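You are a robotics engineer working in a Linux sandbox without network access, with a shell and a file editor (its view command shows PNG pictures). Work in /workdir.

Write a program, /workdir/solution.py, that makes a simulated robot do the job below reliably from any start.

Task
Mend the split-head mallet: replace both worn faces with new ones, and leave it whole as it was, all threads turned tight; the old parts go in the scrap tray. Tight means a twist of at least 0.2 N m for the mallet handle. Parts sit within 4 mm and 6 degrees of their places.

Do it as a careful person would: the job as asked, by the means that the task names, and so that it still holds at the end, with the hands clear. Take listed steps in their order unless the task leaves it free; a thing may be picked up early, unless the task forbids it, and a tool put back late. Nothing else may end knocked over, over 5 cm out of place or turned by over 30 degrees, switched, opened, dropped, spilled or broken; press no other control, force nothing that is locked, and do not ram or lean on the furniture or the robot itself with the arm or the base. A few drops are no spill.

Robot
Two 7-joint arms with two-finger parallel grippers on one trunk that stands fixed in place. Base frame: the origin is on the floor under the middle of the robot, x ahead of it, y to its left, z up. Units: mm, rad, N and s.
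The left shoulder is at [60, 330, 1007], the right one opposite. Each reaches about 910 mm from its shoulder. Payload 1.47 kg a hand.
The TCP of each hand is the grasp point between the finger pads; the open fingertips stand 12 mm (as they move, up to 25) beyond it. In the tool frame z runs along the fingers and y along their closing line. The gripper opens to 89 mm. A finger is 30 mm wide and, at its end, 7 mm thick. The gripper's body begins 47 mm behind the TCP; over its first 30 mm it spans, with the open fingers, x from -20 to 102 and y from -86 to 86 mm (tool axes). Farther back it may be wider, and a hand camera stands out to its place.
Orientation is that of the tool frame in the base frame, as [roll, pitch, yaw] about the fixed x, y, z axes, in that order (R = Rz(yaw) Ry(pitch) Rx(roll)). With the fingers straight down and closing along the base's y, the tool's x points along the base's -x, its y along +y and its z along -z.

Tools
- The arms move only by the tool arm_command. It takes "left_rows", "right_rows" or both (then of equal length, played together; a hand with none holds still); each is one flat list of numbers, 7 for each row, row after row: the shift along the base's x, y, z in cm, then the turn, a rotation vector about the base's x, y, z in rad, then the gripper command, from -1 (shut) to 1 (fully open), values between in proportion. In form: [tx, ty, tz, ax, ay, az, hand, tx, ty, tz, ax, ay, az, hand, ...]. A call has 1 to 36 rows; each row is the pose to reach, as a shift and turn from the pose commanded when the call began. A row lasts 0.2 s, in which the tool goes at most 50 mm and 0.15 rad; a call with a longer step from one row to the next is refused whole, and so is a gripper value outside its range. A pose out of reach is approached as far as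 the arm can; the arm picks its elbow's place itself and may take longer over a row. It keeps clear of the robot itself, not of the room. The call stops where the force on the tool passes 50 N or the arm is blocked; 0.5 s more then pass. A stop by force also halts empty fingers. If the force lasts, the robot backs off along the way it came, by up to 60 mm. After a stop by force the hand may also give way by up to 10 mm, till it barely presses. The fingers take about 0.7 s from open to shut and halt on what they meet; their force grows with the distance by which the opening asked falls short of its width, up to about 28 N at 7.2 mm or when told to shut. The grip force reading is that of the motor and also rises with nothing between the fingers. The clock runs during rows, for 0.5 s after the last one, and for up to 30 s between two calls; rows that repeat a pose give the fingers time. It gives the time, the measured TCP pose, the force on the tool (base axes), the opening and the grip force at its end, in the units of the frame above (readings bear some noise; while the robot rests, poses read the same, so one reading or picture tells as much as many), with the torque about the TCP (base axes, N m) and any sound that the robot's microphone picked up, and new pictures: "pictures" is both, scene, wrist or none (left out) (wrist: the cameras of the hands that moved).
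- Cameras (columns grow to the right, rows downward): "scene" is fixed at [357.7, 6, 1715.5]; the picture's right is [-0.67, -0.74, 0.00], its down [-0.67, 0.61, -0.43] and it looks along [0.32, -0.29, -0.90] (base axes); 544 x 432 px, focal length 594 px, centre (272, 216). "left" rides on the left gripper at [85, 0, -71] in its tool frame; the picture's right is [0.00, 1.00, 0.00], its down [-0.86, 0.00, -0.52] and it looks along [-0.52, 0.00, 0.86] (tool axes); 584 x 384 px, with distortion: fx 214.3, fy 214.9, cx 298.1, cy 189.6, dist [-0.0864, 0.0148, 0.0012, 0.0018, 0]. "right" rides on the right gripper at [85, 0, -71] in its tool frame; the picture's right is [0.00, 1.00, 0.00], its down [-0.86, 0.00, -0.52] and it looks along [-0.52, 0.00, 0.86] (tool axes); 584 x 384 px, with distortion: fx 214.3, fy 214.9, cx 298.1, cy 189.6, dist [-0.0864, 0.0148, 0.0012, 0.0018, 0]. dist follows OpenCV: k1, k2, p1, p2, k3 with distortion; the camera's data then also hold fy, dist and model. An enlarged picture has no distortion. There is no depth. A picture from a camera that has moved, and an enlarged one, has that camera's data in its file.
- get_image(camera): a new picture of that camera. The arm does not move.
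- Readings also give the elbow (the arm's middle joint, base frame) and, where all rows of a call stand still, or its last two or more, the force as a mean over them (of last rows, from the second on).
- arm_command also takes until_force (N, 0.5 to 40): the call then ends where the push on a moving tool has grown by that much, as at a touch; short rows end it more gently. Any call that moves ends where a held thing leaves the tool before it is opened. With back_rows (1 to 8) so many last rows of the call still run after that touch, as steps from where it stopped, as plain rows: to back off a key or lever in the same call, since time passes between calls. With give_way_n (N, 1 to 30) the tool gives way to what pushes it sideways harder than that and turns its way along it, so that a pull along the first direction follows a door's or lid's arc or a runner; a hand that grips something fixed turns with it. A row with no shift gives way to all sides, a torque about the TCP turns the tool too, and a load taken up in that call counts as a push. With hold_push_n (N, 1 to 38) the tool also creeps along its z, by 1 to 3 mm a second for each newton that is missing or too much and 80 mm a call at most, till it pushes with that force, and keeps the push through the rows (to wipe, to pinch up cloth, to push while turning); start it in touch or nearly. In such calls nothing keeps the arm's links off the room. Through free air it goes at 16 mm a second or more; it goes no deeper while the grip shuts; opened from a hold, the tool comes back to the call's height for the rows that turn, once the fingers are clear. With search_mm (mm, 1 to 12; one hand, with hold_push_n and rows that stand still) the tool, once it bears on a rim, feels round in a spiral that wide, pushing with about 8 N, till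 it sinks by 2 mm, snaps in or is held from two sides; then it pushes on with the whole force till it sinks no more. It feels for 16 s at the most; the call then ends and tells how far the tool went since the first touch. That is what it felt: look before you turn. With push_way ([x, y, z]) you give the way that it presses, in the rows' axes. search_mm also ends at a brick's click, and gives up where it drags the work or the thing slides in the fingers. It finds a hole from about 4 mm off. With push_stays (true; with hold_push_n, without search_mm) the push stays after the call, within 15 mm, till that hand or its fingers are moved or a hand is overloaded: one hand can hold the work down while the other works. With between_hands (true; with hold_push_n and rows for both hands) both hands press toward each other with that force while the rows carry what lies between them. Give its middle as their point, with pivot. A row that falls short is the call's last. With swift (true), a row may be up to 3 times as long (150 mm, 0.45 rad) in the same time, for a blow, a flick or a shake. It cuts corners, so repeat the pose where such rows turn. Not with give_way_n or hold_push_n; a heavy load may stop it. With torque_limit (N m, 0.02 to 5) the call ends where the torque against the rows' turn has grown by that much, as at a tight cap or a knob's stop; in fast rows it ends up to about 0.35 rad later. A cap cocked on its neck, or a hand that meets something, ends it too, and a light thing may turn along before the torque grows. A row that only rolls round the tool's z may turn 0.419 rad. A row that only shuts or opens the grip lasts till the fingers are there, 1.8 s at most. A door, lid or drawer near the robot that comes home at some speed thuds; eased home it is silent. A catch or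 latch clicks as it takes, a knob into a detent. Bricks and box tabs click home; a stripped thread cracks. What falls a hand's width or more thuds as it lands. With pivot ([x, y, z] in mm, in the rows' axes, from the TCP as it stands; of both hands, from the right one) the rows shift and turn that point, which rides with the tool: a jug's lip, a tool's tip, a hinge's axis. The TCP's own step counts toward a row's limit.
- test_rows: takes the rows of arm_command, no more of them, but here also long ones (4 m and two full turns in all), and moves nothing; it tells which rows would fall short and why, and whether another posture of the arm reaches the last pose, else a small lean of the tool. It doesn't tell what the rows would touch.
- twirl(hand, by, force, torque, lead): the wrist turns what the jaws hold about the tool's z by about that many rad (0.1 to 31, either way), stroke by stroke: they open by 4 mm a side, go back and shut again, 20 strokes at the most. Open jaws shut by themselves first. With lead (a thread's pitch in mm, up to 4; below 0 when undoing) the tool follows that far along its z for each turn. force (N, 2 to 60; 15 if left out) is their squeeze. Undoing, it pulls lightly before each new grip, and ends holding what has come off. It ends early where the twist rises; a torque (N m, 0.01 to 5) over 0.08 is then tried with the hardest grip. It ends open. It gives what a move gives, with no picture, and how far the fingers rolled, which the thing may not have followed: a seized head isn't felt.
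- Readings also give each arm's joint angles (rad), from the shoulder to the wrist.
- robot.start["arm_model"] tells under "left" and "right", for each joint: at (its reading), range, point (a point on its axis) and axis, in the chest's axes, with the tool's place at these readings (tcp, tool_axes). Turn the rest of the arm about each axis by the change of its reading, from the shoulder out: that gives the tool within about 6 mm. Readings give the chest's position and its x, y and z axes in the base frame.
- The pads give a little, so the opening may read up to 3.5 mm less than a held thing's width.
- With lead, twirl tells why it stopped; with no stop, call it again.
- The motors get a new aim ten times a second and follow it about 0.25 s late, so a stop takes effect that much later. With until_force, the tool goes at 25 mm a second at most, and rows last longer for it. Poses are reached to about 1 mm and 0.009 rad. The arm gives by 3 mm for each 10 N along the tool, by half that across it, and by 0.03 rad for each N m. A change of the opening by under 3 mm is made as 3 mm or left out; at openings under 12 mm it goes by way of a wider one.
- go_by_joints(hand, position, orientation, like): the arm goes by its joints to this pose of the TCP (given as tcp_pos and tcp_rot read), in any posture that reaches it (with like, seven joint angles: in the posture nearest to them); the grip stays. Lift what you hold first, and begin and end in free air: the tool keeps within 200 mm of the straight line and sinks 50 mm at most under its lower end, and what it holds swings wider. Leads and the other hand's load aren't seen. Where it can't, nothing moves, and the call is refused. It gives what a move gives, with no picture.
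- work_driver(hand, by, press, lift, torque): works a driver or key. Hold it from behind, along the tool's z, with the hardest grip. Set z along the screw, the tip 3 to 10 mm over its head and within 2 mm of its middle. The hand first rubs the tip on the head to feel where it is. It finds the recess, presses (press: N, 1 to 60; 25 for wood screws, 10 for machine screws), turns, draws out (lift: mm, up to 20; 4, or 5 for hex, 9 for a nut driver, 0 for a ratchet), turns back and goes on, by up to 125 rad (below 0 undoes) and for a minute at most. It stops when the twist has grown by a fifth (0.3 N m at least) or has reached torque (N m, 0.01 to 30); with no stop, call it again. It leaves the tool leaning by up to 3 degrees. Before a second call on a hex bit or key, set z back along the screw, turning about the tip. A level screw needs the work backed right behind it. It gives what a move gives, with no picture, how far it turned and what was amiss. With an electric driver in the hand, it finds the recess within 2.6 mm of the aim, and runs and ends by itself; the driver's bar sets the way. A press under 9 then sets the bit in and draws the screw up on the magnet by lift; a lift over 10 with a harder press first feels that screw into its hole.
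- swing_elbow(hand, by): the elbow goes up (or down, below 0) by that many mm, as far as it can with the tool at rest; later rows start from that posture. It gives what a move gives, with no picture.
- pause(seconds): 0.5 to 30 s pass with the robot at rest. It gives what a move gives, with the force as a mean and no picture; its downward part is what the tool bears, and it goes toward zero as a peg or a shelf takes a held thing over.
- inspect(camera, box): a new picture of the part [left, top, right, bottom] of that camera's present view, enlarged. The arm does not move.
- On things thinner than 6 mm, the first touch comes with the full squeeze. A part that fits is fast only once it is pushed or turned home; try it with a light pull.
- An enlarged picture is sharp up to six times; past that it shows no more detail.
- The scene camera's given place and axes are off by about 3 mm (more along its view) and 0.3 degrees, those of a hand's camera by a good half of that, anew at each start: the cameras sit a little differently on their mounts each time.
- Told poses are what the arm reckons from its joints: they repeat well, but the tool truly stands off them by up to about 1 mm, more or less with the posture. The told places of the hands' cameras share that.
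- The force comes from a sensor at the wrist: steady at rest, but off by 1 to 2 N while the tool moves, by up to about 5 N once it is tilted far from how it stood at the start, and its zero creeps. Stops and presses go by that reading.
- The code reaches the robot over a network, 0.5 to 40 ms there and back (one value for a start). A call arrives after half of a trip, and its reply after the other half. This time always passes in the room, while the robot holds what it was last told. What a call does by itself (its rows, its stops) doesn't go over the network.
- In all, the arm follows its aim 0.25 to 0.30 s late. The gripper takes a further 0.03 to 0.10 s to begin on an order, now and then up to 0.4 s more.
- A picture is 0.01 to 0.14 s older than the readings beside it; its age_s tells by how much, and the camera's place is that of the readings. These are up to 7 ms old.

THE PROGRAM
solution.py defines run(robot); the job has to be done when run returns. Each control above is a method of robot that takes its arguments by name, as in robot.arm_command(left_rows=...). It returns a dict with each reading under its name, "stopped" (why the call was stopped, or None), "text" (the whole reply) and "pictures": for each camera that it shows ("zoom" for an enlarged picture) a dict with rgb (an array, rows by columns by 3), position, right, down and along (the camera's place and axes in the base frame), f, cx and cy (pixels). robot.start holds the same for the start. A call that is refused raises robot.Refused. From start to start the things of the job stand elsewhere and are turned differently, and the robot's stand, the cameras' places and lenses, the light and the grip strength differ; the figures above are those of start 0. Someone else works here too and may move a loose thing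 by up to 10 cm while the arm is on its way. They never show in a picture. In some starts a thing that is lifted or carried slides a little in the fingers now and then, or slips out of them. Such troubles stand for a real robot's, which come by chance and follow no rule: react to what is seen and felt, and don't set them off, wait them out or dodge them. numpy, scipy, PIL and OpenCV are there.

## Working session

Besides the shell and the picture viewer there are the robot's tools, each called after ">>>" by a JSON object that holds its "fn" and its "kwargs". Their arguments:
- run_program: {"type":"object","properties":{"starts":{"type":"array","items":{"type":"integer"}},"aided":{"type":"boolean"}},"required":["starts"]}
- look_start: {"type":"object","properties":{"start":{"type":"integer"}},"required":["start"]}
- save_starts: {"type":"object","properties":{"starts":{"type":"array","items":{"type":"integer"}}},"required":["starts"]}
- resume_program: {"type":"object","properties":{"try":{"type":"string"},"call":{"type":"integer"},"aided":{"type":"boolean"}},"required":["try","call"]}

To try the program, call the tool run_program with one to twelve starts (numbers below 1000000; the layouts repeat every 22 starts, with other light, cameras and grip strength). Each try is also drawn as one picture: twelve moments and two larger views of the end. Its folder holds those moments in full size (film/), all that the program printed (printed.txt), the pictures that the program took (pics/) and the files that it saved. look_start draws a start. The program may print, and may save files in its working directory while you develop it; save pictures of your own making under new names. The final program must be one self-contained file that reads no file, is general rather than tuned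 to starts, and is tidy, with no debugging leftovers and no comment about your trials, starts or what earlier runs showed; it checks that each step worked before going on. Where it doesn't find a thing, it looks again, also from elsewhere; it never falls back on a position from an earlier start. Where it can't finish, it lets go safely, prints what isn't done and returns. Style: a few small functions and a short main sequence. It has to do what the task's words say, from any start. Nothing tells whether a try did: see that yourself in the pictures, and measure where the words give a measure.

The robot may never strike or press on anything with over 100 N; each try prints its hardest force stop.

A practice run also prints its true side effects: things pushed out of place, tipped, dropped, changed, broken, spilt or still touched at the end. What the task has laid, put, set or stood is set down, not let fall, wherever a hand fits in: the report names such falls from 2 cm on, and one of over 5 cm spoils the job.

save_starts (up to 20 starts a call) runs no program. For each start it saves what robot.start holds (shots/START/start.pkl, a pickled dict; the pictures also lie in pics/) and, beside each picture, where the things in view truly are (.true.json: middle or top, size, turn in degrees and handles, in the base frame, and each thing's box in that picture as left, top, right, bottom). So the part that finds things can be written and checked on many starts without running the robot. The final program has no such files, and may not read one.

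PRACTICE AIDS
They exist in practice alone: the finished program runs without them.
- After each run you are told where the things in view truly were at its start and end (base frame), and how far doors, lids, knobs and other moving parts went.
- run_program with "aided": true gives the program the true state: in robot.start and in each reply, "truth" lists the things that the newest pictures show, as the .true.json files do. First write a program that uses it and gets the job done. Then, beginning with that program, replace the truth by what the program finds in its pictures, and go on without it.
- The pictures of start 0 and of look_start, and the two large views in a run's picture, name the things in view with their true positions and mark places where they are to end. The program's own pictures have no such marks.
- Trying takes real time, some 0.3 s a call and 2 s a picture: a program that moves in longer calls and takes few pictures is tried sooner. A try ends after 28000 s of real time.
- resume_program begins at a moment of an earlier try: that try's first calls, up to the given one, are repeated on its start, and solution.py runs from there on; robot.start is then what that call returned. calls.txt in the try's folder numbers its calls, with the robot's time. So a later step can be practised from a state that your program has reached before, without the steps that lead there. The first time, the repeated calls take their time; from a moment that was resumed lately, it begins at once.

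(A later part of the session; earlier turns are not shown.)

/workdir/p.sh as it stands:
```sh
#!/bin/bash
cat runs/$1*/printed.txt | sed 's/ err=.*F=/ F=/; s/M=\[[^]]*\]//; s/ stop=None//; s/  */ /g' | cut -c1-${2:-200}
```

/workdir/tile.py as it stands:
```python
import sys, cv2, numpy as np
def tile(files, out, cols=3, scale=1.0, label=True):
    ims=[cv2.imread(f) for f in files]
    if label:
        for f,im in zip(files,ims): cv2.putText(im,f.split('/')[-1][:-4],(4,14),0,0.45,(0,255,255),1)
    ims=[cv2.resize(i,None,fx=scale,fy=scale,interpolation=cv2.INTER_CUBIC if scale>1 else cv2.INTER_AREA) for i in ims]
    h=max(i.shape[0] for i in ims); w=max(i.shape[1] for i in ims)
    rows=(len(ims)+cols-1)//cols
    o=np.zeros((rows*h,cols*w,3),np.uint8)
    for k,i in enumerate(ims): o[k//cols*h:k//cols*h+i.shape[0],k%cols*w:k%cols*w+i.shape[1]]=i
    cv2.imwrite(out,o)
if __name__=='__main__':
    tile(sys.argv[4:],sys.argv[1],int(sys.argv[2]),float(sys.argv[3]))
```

```bash
cd /workdir && ls runs/010_start5 runs/010_start5/pics | head -120; ./p.sh 010 170 | head -150
```

```text
runs/010_start5:
calls.txt
film
film.png
pics
printed.txt
solution.py

runs/010_start5/pics:
000_left.json
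000_left.png
000_right.json
000_right.png
000_scene.json
000_scene.png
004_right.json
004_right.png
021_left.json
021_left.png
028_left.json
028_left.png
036_right.json
036_right.png
050_right.json
050_right.png
052_right.json
052_right.png
055_right.json
055_right.png
060_right.json
060_right.png
069_right.json
069_right.png
071_right.json
071_right.png
074_right.json
074_right.png
079_right.json
079_right.png
081_right.json
081_right.png
084_right.json
084_right.png
089_right.json
089_right.png
091_right.json
091_right.png
093_right.json
093_right.png
095_right.json
095_right.png
099_right.json
099_right.png
103_right.json
103_right.png
104_right.json
104_right.png
106_right.json
106_right.png
109_right.json
109_right.png
113_right.json
113_right.png
115_right.json
115_right.png
118_right.json
118_right.png
120_right.json
120_right.png
124_right.json
124_right.png
127_right.json
127_right.png
128_right.json
128_right.png
133_right.json
133_right.png
139_right.json
139_right.png
143_right.json
143_right.png
148_left.json
148_left.png
157_right.json
157_right.png
159_right.json
159_right.png
162_right.json
162_right.png
165_right.json
165_right.png
[l joints] t=3.9 pos=[519.6 250.2 999.8] F=[-1.8 1. -0.3] open=88.8 gf=0.0 q=[-0.39 0.08 0.13 2.75 -0.87 -1.09 0.23]
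[r joints] t=7.2 pos=[ 580.2 -250.2 1060.1] F=[-0.6 0.5 0.2] open=88.8 gf=0.0 q=[-0.02 -0.28 0.17 2.42 -0.27 0.23 0.4 ]
 see mallet jaw [([705.0, -130.0, 793.0], -90.0, 0)]
[r move] t=10.8 pos=[ 614.3 -219.5 1040.1] F=[-0.2 0.2 0.2] open=88.8 gf=0.0 q=[-0.11 0.33 0.38 1.43 -0.12 1.41 1.84]
[r jaws] t=11.9 pos=[ 614.3 -219.6 1040.1] F=[-0.6 0.2 0.2] open=60.0 gf=0.0 q=[-0.11 0.33 0.38 1.43 -0.12 1.41 1.84]
[r move] t=13.3 pos=[ 705.1 -200.2 985.5] F=[-0.6 0.2 0.7] open=60.0 gf=0.1 q=[ 0.03 0.75 0.33 0.94 -0.22 1.49 1.86]
[r move] t=14.8 pos=[ 704.4 -130. 984.6] F=[-0.8 -0.1 0.5] open=60.0 gf=0.0 q=[ 0.18 0.88 0.31 0.71 -0.24 1.58 1.95]
[r twirl] t=84.0 pos=[ 706.2 -130.2 988.5] F=[-0.4 0.1 0.3] open=40.5 gf=0.0 q=[ 0.14 0.94 0.48 0.63 -0.38 1.64 -2.72]

fingers rolled: -17.279
strokes: 6
[r twirl] t=140.7 pos=[ 706.1 -128. 994.8] F=[-0.5 -0.2 -1.2] open=26.5 gf=27.7 q=[ 0.19 0.97 0.4 0.53 -0.33 1.68 -2.75] stop=it has come off its thread and is still held

fingers rolled: -12.566
strokes: 5
stopped: it has come off its thread and is still held
[r move] t=141.6 pos=[ 704.7 -130.1 1003.7] F=[-0.6 0. -1.2] open=26.5 gf=27.7 q=[ 0.21 1. 0.39 0.45 -0.33 1.73 -2.76]
[r move] t=143.7 pos=[ 604.9 -110.4 1003.2] F=[-0.4 -0.1 -1.1] open=26.5 gf=27.8 q=[-0.04 0.45 0.55 1.41 -0.23 1.36 -2.62]
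[r yaw] t=149.9 pos=[ 605.4 -110.3 1003.1] F=[-0.4 0.2 -1.4] open=26.5 gf=27.9 q=[ 0.37 0.39 0.02 1.43 -0.01 1.32 1.09]
[r move] t=150.6 pos=[ 605.6 -110.3 1004.2] F=[-0.6 0. -1.1] open=26.5 gf=28.0 q=[ 0.37 0.39 0.02 1.42 -0.01 1.33 1.08]
[l jaws] t=151.8 pos=[ 520.1 250. 1000.1] F=[-2.3 1.1 -0.5] open=60.0 gf=0.0 q=[-0.39 0.08 0.13 2.75 -0.87 -1.09 0.23]
[l move] t=155.1 pos=[539.2 -53.1 907.3] F=[-2.3 1.3 0. ] open=60.0 gf=0.0 q=[ 0.28 0.66 0.43 2.33 0. -1.1 -0.27]
 see mallet handle [([605.0, -110.0, 937.0], -41.0, 1)]
[l move] t=157.9 pos=[ 605.3 -110. 883.3] F=[-2.2 1.3 0. ] open=60.0 gf=0.0 q=[ 0.36 0.87 0.4 1.96 0.01 -0.95 -0.32]
[l jaws] t=159.0 pos=[ 605.4 -109.9 883.3] F=[-1.9 1.6 0.1] open=23.7 gf=27.6 q=[ 0.36 0.87 0.4 1.96 0.01 -0.95 -0.32]
[r jaws] t=160.2 pos=[ 605.2 -110.4 1003.6] F=[-0.4 0.3 0.1] open=59.6 gf=0.0 q=[ 0.37 0.39 0.02 1.42 -0.01 1.33 1.08]
[r move] t=161.3 pos=[ 605.1 -110.7 1077.7] F=[-0.6 0.2 -0.5] open=59.6 gf=0.1 q=[ 0.37 0.42 0.02 1.17 -0.01 1.55 1.08]
[l move] t=165.2 pos=[560.8 309.4 883. ] F=[-2.3 0.9 -1. ] open=23.7 gf=28.0 q=[-0.28 0.59 0.11 2.64 -0.44 -1.36 -0.09]
 see mallet handle [([561.0, 309.0, 937.0], -17.0, 1)]
[r move] t=167.5 pos=[ 704.7 -130.3 879.9] F=[-0.2 -0.2 -0.1] open=59.6 gf=0.1 q=[ 0.37 0.83 -0.13 1.08 0.1 1.24 1.83]
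[r jaws] t=168.5 pos=[ 704.9 -130.3 880.8] F=[-0.4 0. 0.5] open=45.5 gf=0.1 q=[ 0.37 0.83 -0.13 1.08 0.1 1.24 1.82]
[r move] t=170.0 pos=[ 704.9 -130.4 823.7] F=[-0.4 -0.3 0.2] open=45.5 gf=0.0 q=[ 0.38 0.88 -0.12 1.16 0.11 1.11 1.82]
[r jaws] t=171.2 pos=[ 704.8 -130.5 823.5] F=[-0.3 -0.2 0.2] open=28.1 gf=28.2 q=[ 0.38 0.88 -0.12 1.16 0.11 1.11 1.82]
[r move] t=173.1 pos=[ 705.3 -131.4 878.1] F=[-0.4 0.2 -2.3] open=28.1 gf=27.9 q=[ 0.37 0.83 -0.13 1.09 0.1 1.23 1.82]
[r move] t=175.0 pos=[554.5 -22.7 878.2] F=[-0.1 0. -2.5] open=28.1 gf=28.7 q=[ 0.64 0.46 -0.1 1.69 0.06 1. 2.09]
 see mallet jaw [([554.0, -22.0, 847.0], -85.0, 0)]
[r move] t=176.8 pos=[555.1 -22.4 793.5] F=[-0.3 0.1 -2. ] open=28.1 gf=28.2 q=[ 0.64 0.59 -0.09 1.75 0.08 0.81 2.08]
[r move] t=178.3 pos=[555. -22.3 788. ] F=[-0.7 -0.5 -2. ] open=28.1 gf=28.0 q=[ 0.64 0.6 -0.09 1.75 0.08 0.8 2.08] stop=stopped in row 5 (right hand): the force on the t
[r jaws] t=179.3 pos=[555.1 -22.2 788.1] F=[-0.5 -0.5 0.1] open=44.4 gf=0.0 q=[ 0.64 0.6 -0.09 1.75 0.08 0.8 2.08]
[r move] t=180.6 pos=[555.4 -22.3 877.8] F=[-0.7 0. 0. ] open=44.4 gf=0.0 q=[ 0.65 0.46 -0.11 1.68 0.06 1. 2.09]
[r move] t=182.1 pos=[705.2 -74.7 882.8] F=[-0.5 0.1 0.8] open=44.4 gf=0.1 q=[ 0.43 0.94 -0.12 0.87 0.11 1.33 1.9 ]
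[r yaw] t=187.3 pos=[705.1 -75.4 882.6] F=[-0.1 -0.5 0.4] open=44.4 gf=0.0 q=[ 0.21 0.95 0.36 0.89 -0.3 1.34 -1.08]
[r move] t=188.0 pos=[705.2 -75.1 883.1] F=[-0.4 0. 0.4] open=44.4 gf=0.1 q=[ 0.21 0.95 0.36 0.89 -0.3 1.34 -1.08]
[r jaws] t=189.0 pos=[705.2 -75.1 882.2] F=[-0.2 0.1 0.2] open=49.7 gf=0.1 q=[ 0.21 0.95 0.36 0.89 -0.3 1.33 -1.08]
[r move] t=190.7 pos=[705.6 -75.3 793.3] F=[-0.3 -0.2 0.6] open=49.7 gf=0.1 q=[ 0.2 1.03 0.34 1.01 -0.32 1.14 -1.06]
[r jaws] t=191.8 pos=[705. -75.1 792.6] F=[-0.2 0.2 0.4] open=37.5 gf=27.7 q=[ 0.2 1.03 0.34 1.01 -0.32 1.14 -1.06]
[r move] t=193.6 pos=[704.7 -72.7 861.6] F=[-0.6 -0.2 -0.5] open=37.5 gf=28.6 q=[ 0.21 0.97 0.35 0.93 -0.3 1.29 -1.07]
 see worn face [([704.0, -93.0, 845.0], 4.0, 90), ([706.0, -165.0, 776.0], 1.0, 90)]
[r move] t=196.4 pos=[645.1 -20.5 870.3] F=[-1.2 0. -0.3] open=37.5 gf=27.6 q=[ 0.36 0.57 0.17 1.62 -0.2 0.7 0.27]
 see scrap [([646.0, 59.0, 744.0], -50.0, None)]
[r move] t=199.4 pos=[632.2 69.1 849.5] F=[-0.4 0.1 -0.3] open=37.5 gf=28.7 q=[ 0.64 0.72 -0.04 1.45 0.03 0.72 1.47]
 see worn face [([623.0, 87.0, 833.0], 32.0, 92), ([706.0, -165.0, 776.0], 1.0, 90)]
[r move] t=200.9 pos=[631.8 68.9 787.8] F=[-0.3 0.1 -0.4] open=37.5 gf=27.6 q=[ 0.64 0.81 -0.04 1.47 0.04 0.59 1.46]
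[r move] t=202.7 pos=[632.1 68.9 779.7] F=[-0.3 0. 1.1] open=37.5 gf=28.4 q=[ 0.64 0.83 -0.04 1.47 0.04 0.58 1.46] stop=stopped in row 6 (right hand): the force on the to
[r jaws] t=203.7 pos=[632. 68.8 779.5] F=[-0.4 0. 0.6] open=44.4 gf=0.1 q=[ 0.64 0.83 -0.04 1.47 0.04 0.58 1.46]
[r move] t=204.9 pos=[632. 68.4 870.4] F=[-0.5 0.1 0.5] open=44.4 gf=0.1 q=[ 0.65 0.69 -0.05 1.43 0.04 0.76 1.46]
 see worn face [([622.0, 86.0, 763.0], 40.0, 90), ([706.0, -165.0, 776.0], 1.0, 90)]
[r move] t=207.9 pos=[ 705.1 -183.9 882.9] F=[-0.5 0.1 0.3] open=44.4 gf=0.2 q=[ 0.23 0.56 -0.04 1.59 0.17 0.75 0.96]
[r yaw] t=209.4 pos=[ 705.1 -183.9 883.8] F=[-0.9 0.1 0. ] open=44.4 gf=0.0 q=[ 0.48 0.57 -0.29 1.6 0.09 0.74 1.77]
[r move] t=211.4 pos=[ 705.3 -185.6 883.6] F=[-0.5 0.1 0.4] open=44.4 gf=0.1 q=[ 0.37 0.77 -0.23 1.19 0.17 1.21 1.71]
[r jaws] t=212.3 pos=[ 705.3 -185.6 883.6] F=[-0.5 0.1 0.4] open=50.4 gf=0.0 q=[ 0.37 0.77 -0.23 1.19 0.17 1.21 1.71]
[r move] t=214.1 pos=[ 704.8 -185. 793.3] F=[-0.3 0. 0.3] open=50.4 gf=0.0 q=[ 0.36 0.87 -0.21 1.28 0.19 1.02 1.7 ]
[r jaws] t=215.5 pos=[ 704.8 -185.2 793.1] F=[-0.9 0.1 0.3] open=37.5 gf=27.5 q=[ 0.36 0.87 -0.21 1.28 0.19 1.02 1.7 ]
[r move] t=217.3 pos=[ 704.6 -187.2 863.2] F=[-0.6 -0.3 0.2] open=37.5 gf=28.7 q=[ 0.37 0.78 -0.23 1.23 0.17 1.16 1.71]
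 see worn face [([622.0, 86.0, 763.0], 40.0, 90), ([704.0, -167.0, 846.0], -18.0, 90)]
[r move] t=221.2 pos=[644.9 -21.3 869.5] F=[-0.8 -0.1 -0.6] open=37.5 gf=27.3 q=[ 0.39 0.57 0.13 1.63 -0.17 0.69 0.26]
 see scrap [([646.0, 59.0, 744.0], -50.0, None)]
[r move] t=224.0 pos=[664.6 29.2 849.8] F=[-0.8 -0.1 -0.3] open=37.5 gf=27.8 q=[ 0.59 0.74 -0.07 1.4 0.08 0.74 1.36]
 see worn face [([622.0, 86.0, 763.0], 40.0, 90), ([655.0, 47.0, 832.0], 33.0, 88)]
[r move] t=225.6 pos=[665. 29.1 788.6] F=[-0.7 0.3 0.1] open=37.5 gf=28.0 q=[ 0.58 0.84 -0.06 1.42 0.09 0.62 1.35]
[r move] t=227.2 pos=[665. 29.2 780.5] F=[-0.8 0. 0.8] open=37.5 gf=28.2 q=[ 0.58 0.85 -0.06 1.42 0.09 0.61 1.35] stop=stopped in row 6 (right hand): the force on the too
[r jaws] t=228.2 pos=[665. 29.1 780.4] F=[-0.9 0. 0.5] open=43.2 gf=0.1 q=[ 0.58 0.85 -0.06 1.42 0.09 0.61 1.35]
[r move] t=229.5 pos=[664.6 29.6 871. ] F=[-0.6 -0.1 0.6] open=43.7 gf=0.0 q=[ 0.59 0.71 -0.08 1.38 0.08 0.79 1.36]
 see worn face [([622.0, 86.0, 763.0], 40.0, 90), ([656.0, 46.0, 763.0], 40.0, 90)]
[r joints] t=231.4 pos=[ 579.4 -250.7 1060.2] F=[-1.2 0.1 0.8] open=43.2 gf=0.2 q=[ 0. -0.28 0.14 2.42 -0.29 0.24 0.41]
 see new face [([700.0, -354.0, 757.0], 141.0, 0), ([663.0, -238.0, 757.0], 57.0, 0)]
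[r jaws] t=232.3 pos=[ 579.9 -250.1 1059.8] F=[-0.8 0.2 0.5] open=51.3 gf=0.0 q=[ 0. -0.28 0.14 2.41 -0.29 0.24 0.41]
[r joints] t=234.4 pos=[ 619.9 -244.1 876. ] F=[-1.3 0.5 0.4] open=51.3 gf=0.0 q=[ 0.16 0.49 -0.01 2.5 -0.01 -0.99 0.01]
 see new face [([700.0, -354.0, 757.0], 141.0, 0), ([663.0, -238.0, 757.0], 57.0, 0)]
[r move] t=235.4 pos=[ 649.9 -240.2 815.3] F=[-1.3 0.8 0.2] open=51.3 gf=0.0 q=[ 0.13 0.74 0.02 2.32 -0. -1.06 -0.01]
[r move] t=236.5 pos=[ 649.7 -240.5 785.4] F=[-1.7 0.4 0.4] open=51.3 gf=0.1 q=[ 0.13 0.85 0.02 2.27 -0. -1.11 -0.01]
[r jaws] t=238.0 pos=[ 649.8 -240.6 785.6] F=[-1.8 0.4 0.5] open=38.0 gf=27.5 q=[ 0.13 0.85 0.02 2.27 -0. -1.11 -0.01]
 see new face [([700.0, -354.0, 757.0], 141.0, 0), ([663.0, -238.0, 757.0], 57.0, 0)]
[r move] t=240.0 pos=[ 620.1 -244.9 885.3] F=[-1.3 0.6 -0.3] open=38.0 gf=28.0 q=[ 0.13 0.46 0.02 2.51 0. -0.96 -0.01]
 see new face [([700.0, -354.0, 757.0], 141.0, 0), ([633.0, -242.0, 852.0], 58.0, 2)]
[r joints] t=243.6 pos=[702.1 -63.1 879.1] F=[-1.3 0.3 -0.6] open=38.0 gf=28.3 q=[ 0.7 1.03 -0.34 0.83 -0.19 1.36 -0.97]
 see new face [([700.0, -354.0, 757.0], 141.0, 0), ([704.0, -96.0, 865.0], 178.0, 90)]
[r move] t=245.0 pos=[702.6 -61.2 802.6] F=[-0.5 0.2 0.5] open=38.0 gf=28.1 q=[ 0.7 1.1 -0.33 0.92 -0.2 1.21 -0.91]
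 see new face [([700.0, -354.0, 757.0], 141.0, 0), ([705.0, -94.0, 788.0], 178.0, 89)]
[r move] t=246.3 pos=[702.3 -61.1 791.8] F=[-1.2 0.6 -0.1] open=38.0 gf=27.8 q=[ 0.7 1.11 -0.33 0.92 -0.2 1.19 -0.9 ]
[r move] t=247.6 pos=[702. -62.5 791. ] F=[-1. 1.5 -0.5] open=38.0 gf=27.6 q=[ 0.7 1.11 -0.32 0.94 -0.2 1.18 -0.9 ] stop=stopped in row 4 (right hand): the force on the t
[r move] t=248.9 pos=[702.5 -62.6 789.8] F=[-1. 1. 0.6] open=38.0 gf=27.3 q=[ 0.7 1.11 -0.32 0.93 -0.2 1.18 -0.9 ] stop=stopped in row 4 (right hand): the force on the to
 see new face [([700.0, -354.0, 757.0], 141.0, 0), ([705.0, -95.0, 776.0], 178.0, 89)]
[r jaws] t=249.9 pos=[702.5 -62.6 789.7] F=[-0.8 0.6 0. ] open=47.6 gf=0.0 q=[ 0.7 1.11 -0.32 0.93 -0.2 1.18 -0.9 ]
[r move] t=252.0 pos=[702.6 -52.8 879.7] F=[-1.2 0.6 0.1] open=47.6 gf=0.0 q=[ 0.69 1.06 -0.32 0.76 -0.2 1.4 -0.96]
 see new face [([700.0, -354.0, 757.0], 141.0, 0), ([705.0, -95.0, 776.0], 180.0, 90)]
 see mallet crown [([705.0, -130.0, 787.0], -90.0, 0)]
[r joints] t=254.6 pos=[ 579.9 -250.5 1060.2] F=[-1.5 0.3 0.4] open=47.6 gf=0.0 q=[ 0.01 -0.28 0.14 2.42 -0.3 0.23 0.42]
 see new face [([700.0, -354.0, 757.0], 141.0, 0), ([705.0, -95.0, 776.0], 180.0, 90)]
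[r jaws] t=255.3 pos=[ 579.9 -250.5 1060.1] F=[-1.7 0.3 0.4] open=51.5 gf=0.1 q=[ 0.01 -0.28 0.14 2.42 -0.3 0.23 0.42]
[r joints] t=257.4 pos=[ 656.9 -353.3 875.6] F=[-1.6 0.7 0.5] open=51.5 gf=0.0 q=[ 0. 0.54 -0.05 2.4 -0.02 -0.93 0.04]
 see new face [([700.0, -354.0, 757.0], 141.0, 0), ([705.0, -95.0, 776.0], 180.0, 90)]
[r move] t=258.3 pos=[ 686.2 -352.4 816.1] F=[-1.2 0.6 0.3] open=51.5 gf=0.1 q=[ 0. 0.78 -0.04 2.21 -0.01 -0.99 0.04]
[r move] t=259.5 pos=[ 686. -352.8 786. ] F=[-1.3 0.7 0.2] open=51.5 gf=0.1 q=[ 0. 0.88 -0.04 2.16 -0.01 -1.03 0.04]
[r jaws] t=261.0 pos=[ 686. -352.4 785.8] F=[-1.3 0.5 0.1] open=37.5 gf=27.8 q=[ 0.01 0.88 -0.04 2.16 0.01 -1.03 0.03]
 see new face [([700.0, -353.0, 757.0], 141.0, 0), ([705.0, -95.0, 776.0], 180.0, 90)]
[r move] t=263.0 pos=[ 655.4 -351.7 885.9] F=[-1.4 0.7 -0.7] open=37.5 gf=27.5 q=[ 0.01 0.51 -0.05 2.41 0. -0.91 0.02]
 see new face [([669.0, -352.0, 857.0], 141.0, 0), ([705.0, -95.0, 776.0], 180.0, 90)]
[r joints] t=266.6 pos=[ 702.2 -198.3 879.4] F=[-0.2 -0.1 0.2] open=37.5 gf=27.4 q=[ 0.31 0.58 -0.28 1.6 0.78 0.88 1.14]
 see new face [([705.0, -169.0, 865.0], 0.0, 90), ([705.0, -95.0, 776.0], 180.0, 90)]
[r move] t=268.1 pos=[ 701.8 -197.6 800.4] F=[-1. 0.2 0.3] open=37.5 gf=27.6 q=[ 0.28 0.71 -0.22 1.62 0.87 0.75 1.03]
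 see new face [([704.0, -169.0, 786.0], 0.0, 90), ([705.0, -95.0, 776.0], 180.0, 90)]
[r move] t=269.5 pos=[ 702.4 -196.9 791. ] F=[-1.3 0.1 0.1] open=37.5 gf=27.5 q=[ 0.28 0.73 -0.21 1.62 0.87 0.74 1.02]
[r move] t=271.1 pos=[ 702. -193.5 790.6] F=[-1. -1.5 0.2] open=37.5 gf=27.4 q=[ 0.28 0.73 -0.21 1.62 0.87 0.73 1.02] stop=stopped in row 4 (right hand): the force on the
[r move] t=272.3 pos=[ 702. -193.4 790.1] F=[-0.8 -0.8 0.7] open=37.5 gf=27.1 q=[ 0.28 0.73 -0.21 1.62 0.88 0.73 1.02] stop=stopped in row 3 (right hand): the force on th
 see new face [([705.0, -165.0, 776.0], 0.0, 90), ([704.0, -94.0, 776.0], -180.0, 90)]
[r jaws] t=273.2 pos=[ 702. -193.4 790. ] F=[-0.8 -0.2 0.3] open=48.3 gf=0.0 q=[ 0.28 0.73 -0.21 1.62 0.88 0.73 1.02]
[r move] t=275.2 pos=[ 702.3 -203. 880. ] F=[-0.8 0.3 0.7] open=48.3 gf=0.0 q=[ 0.3 0.58 -0.27 1.6 0.76 0.88 1.14]
 see new face [([705.0, -165.0, 776.0], 0.0, 90), ([704.0, -94.0, 776.0], -180.0, 90)]
 see mallet crown [([705.0, -130.0, 787.0], -90.0, 0)]
[r move] t=277.1 pos=[555.2 -22. 880.2] F=[-0.5 0. 0.4] open=48.3 gf=0.0 q=[ 0.67 0.29 -0.16 2.07 0.72 0.5 1.45]
[r yaw] t=277.9 pos=[555.1 -22.2 880.1] F=[-0.8 -0.3 0.9] open=48.3 gf=0.0 q=[ 0.7 0.28 -0.18 2.1 0.71 0.44 1.57]
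[r move] t=279.6 pos=[555.5 -22.4 880.3] F=[-0.5 0.2 0.2] open=48.3 gf=0.1 q=[ 0.85 0.48 -0.35 1.68 0.18 1.01 2.01]
[r jaws] t=280.3 pos=[555.5 -22.4 880.3] F=[-0.4 0.3 0.2] open=45.3 gf=0.1 q=[ 0.85 0.48 -0.35 1.68 0.18 1.01 2.01]
 see mallet jaw [([555.0, -21.0, 757.0], -85.0, 0)]
[r move] t=282.3 pos=[555.2 -20.9 786.5] F=[-0.4 0.3 0.4] open=45.3 gf=0.0 q=[ 0.85 0.63 -0.34 1.74 0.27 0.81 1.96]
[r jaws] t=283.2 pos=[555.1 -20.8 786.5] F=[0.2 0.6 0.5] open=28.1 gf=28.1 q=[ 0.85 0.63 -0.34 1.74 0.27 0.81 1.96]
[r move] t=285.2 pos=[555.2 -20.7 880.3] F=[-0.8 0. -2.8] open=28.1 gf=28.1 q=[ 0.87 0.49 -0.37 1.67 0.2 1.02 2. ]
[r move] t=287.7 pos=[ 705.7 -129.3 880.9] F=[-0.8 0.4 -2.5] open=28.1 gf=27.5 q=[ 0.5 0.85 -0.36 1.07 0.28 1.26 1.75]
 see mallet jaw [([706.0, -130.0, 851.0], -85.0, 0)]
[r move] t=291.6 pos=[ 705.6 -129.3 824.8] F=[-0.2 0.1 -1.1] open=28.1 gf=28.2 q=[ 0.51 0.9 -0.34 1.15 0.29 1.13 1.74] stop=stopped in row 16 (right hand): the force on t
[r jaws] t=293.4 pos=[ 704.7 -129.8 824. ] F=[-0.7 -0.3 0.3] open=44.4 gf=0.1 q=[ 0.51 0.9 -0.34 1.16 0.29 1.13 1.74]
[r move] t=294.3 pos=[ 705.5 -130.3 883.6] F=[-0.7 0.3 0.4] open=44.4 gf=0.1 q=[ 0.5 0.85 -0.35 1.07 0.27 1.26 1.75]
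 see mallet jaw [([705.0, -130.0, 793.0], -88.0, 0)]
[r move] t=296.7 pos=[ 604. -111.2 1077.8] F=[-0.7 -0.1 0.2] open=44.4 gf=0.0 q=[ 0.55 0.42 -0.23 1.18 0.09 1.55 1.02]
[r jaws] t=297.8 pos=[ 604.6 -110.1 1077.4] F=[-0.9 0. 0.1] open=59.6 gf=0.1 q=[ 0.55 0.43 -0.23 1.17 0.09 1.55 1.02]
[l move] t=301.7 pos=[ 605.7 -109.3 880.8] F=[-2.1 1.1 0.3] open=23.7 gf=27.5 q=[ 0.36 0.87 0.4 1.96 0. -0.94 -0.31]
 see mallet handle [([606.0, -110.0, 935.0], -42.0, 1)]
[r move] t=303.4 pos=[ 604.3 -110.7 1002.2] F=[-0.8 -0.1 0.4] open=59.6 gf=0.1 q=[ 0.56 0.4 -0.23 1.43 0.09 1.32 1.02]
[r jaws] t=304.6 pos=[ 604.6 -110.7 1002.2] F=[-0.1 0.8 0.4] open=26.9 gf=27.1 q=[ 0.56 0.39 -0.23 1.44 0.09 1.32 1.02]
[l jaws] t=305.7 pos=[ 605.9 -109.5 881.3] F=[-2.4 0.8 -0.1] open=59.6 gf=0.1 q=[ 0.36 0.87 0.4 1.96 -0. -0.94 -0.31]
[l move] t=307.7 pos=[530.9 -48. 907.3] F=[-2.2 1.1 0. ] open=59.6 gf=0.0 q=[ 0.28 0.64 0.43 2.37 -0.01 -1.11 -0.26]
[l move] t=310.0 pos=[519.9 249.7 997.8] F=[-2.3 0.3 -0.4] open=59.6 gf=0.0 q=[-0.37 0.09 0.11 2.74 -0.89 -1.09 0.24]
[r yaw] t=315.4 pos=[ 604.5 -110.8 1002.2] F=[-0.8 0. 0.5] open=26.9 gf=27.9 q=[ 0.24 0.39 0.19 1.43 -0.07 1.32 -2.2 ]
[r move] t=317.3 pos=[ 704.3 -130. 1001.9] F=[-0.6 0.4 0.3] open=26.9 gf=27.6 q=[ 0.25 0.9 0.15 0.6 -0.12 1.64 -2.29]
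 see mallet handle [([704.0, -130.0, 934.0], 148.0, 1)]
[r move] t=319.7 pos=[ 704.8 -130.9 991.3] F=[-0.4 -0.1 0.6] open=26.9 gf=27.6 q=[ 0.24 0.87 0.16 0.7 -0.12 1.58 -2.28] stop=stopped in row 9 (right hand): the force on t
 see mallet handle [([704.0, -130.0, 924.0], 148.0, 0)]
[r twirl] t=384.9 pos=[ 703.7 -130.1 985. ] F=[-0.9 -0.4 0.4] open=40.5 gf=0.1 q=[ 0.47 0.84 -0.38 0.8 0.27 1.52 2.82]
```

View /workdir/runs/010_start5/film.png

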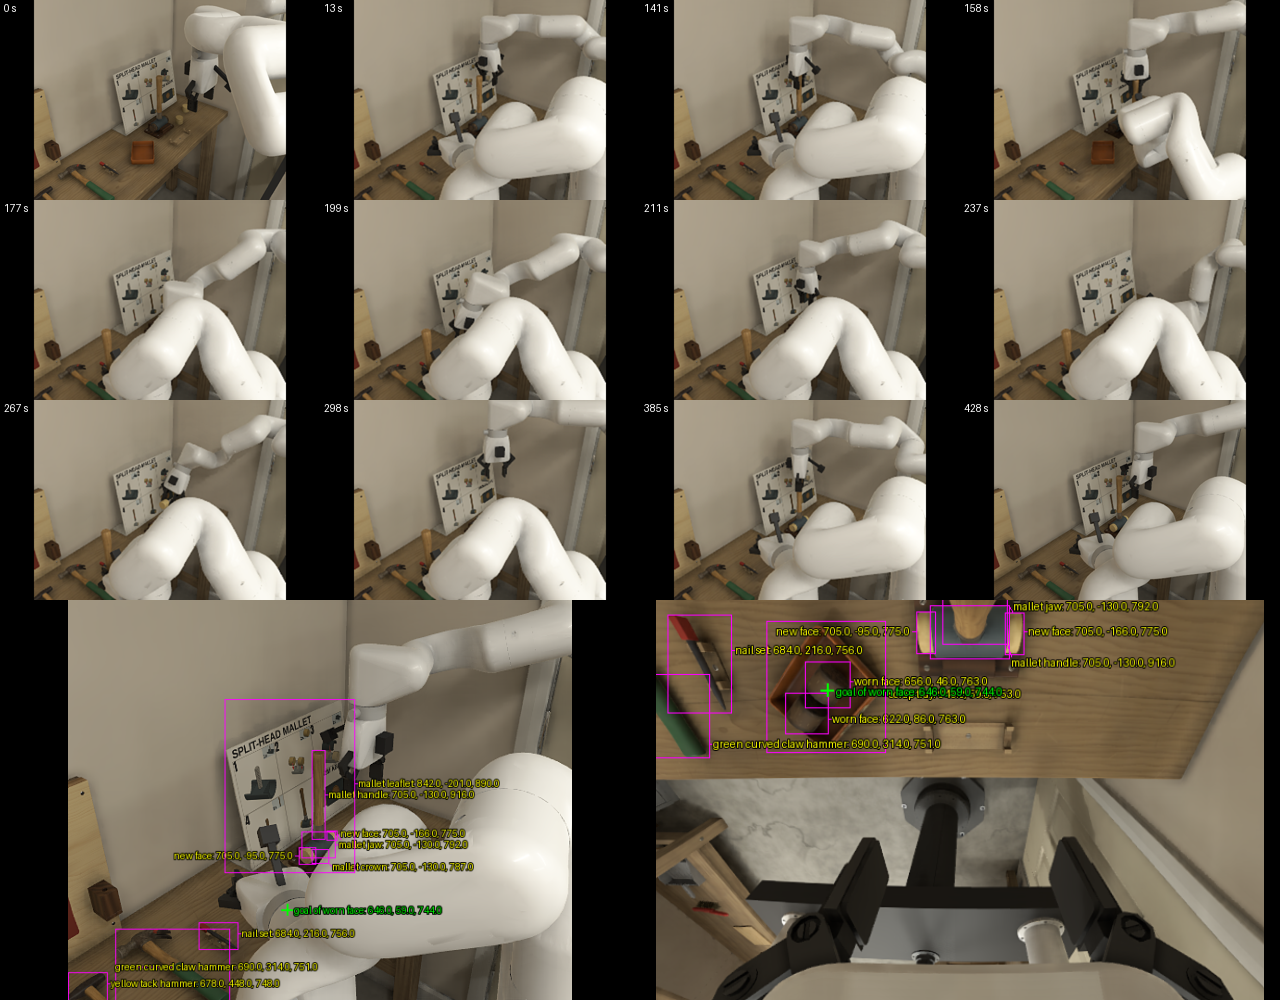

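```bash
cd /workdir && mkdir -p pics && python3 tile.py pics/t1.png 3 1 $(for n in 004 036 050 079 081 084 089 093 095 099 103 104; do echo runs/010_start5/pics/${n}_right.png; done) && python3 tile.py pics/t2.png 3 1 $(for n in 109 118 120 124 127 133 139 143 157 159 162 165; do echo runs/010_start5/pics/${n}_right.png; done); cat runs/010_start5/pics/004_right.json | head -c 1500
```

```text
{"position": [590.8, -250.5, 1171.0], "right": [0.0, -1.0, -0.0014], "down": [-0.9706, 0.0004, -0.2407], "along": [0.2407, 0.0014, -0.9706], "f": 214.3, "cx": 298.1, "cy": 189.6, "fy": 214.9, "dist": [-0.0864, 0.0148, 0.0012, 0.0018, 0], "model": "radial", "age_s": 0.11}
```

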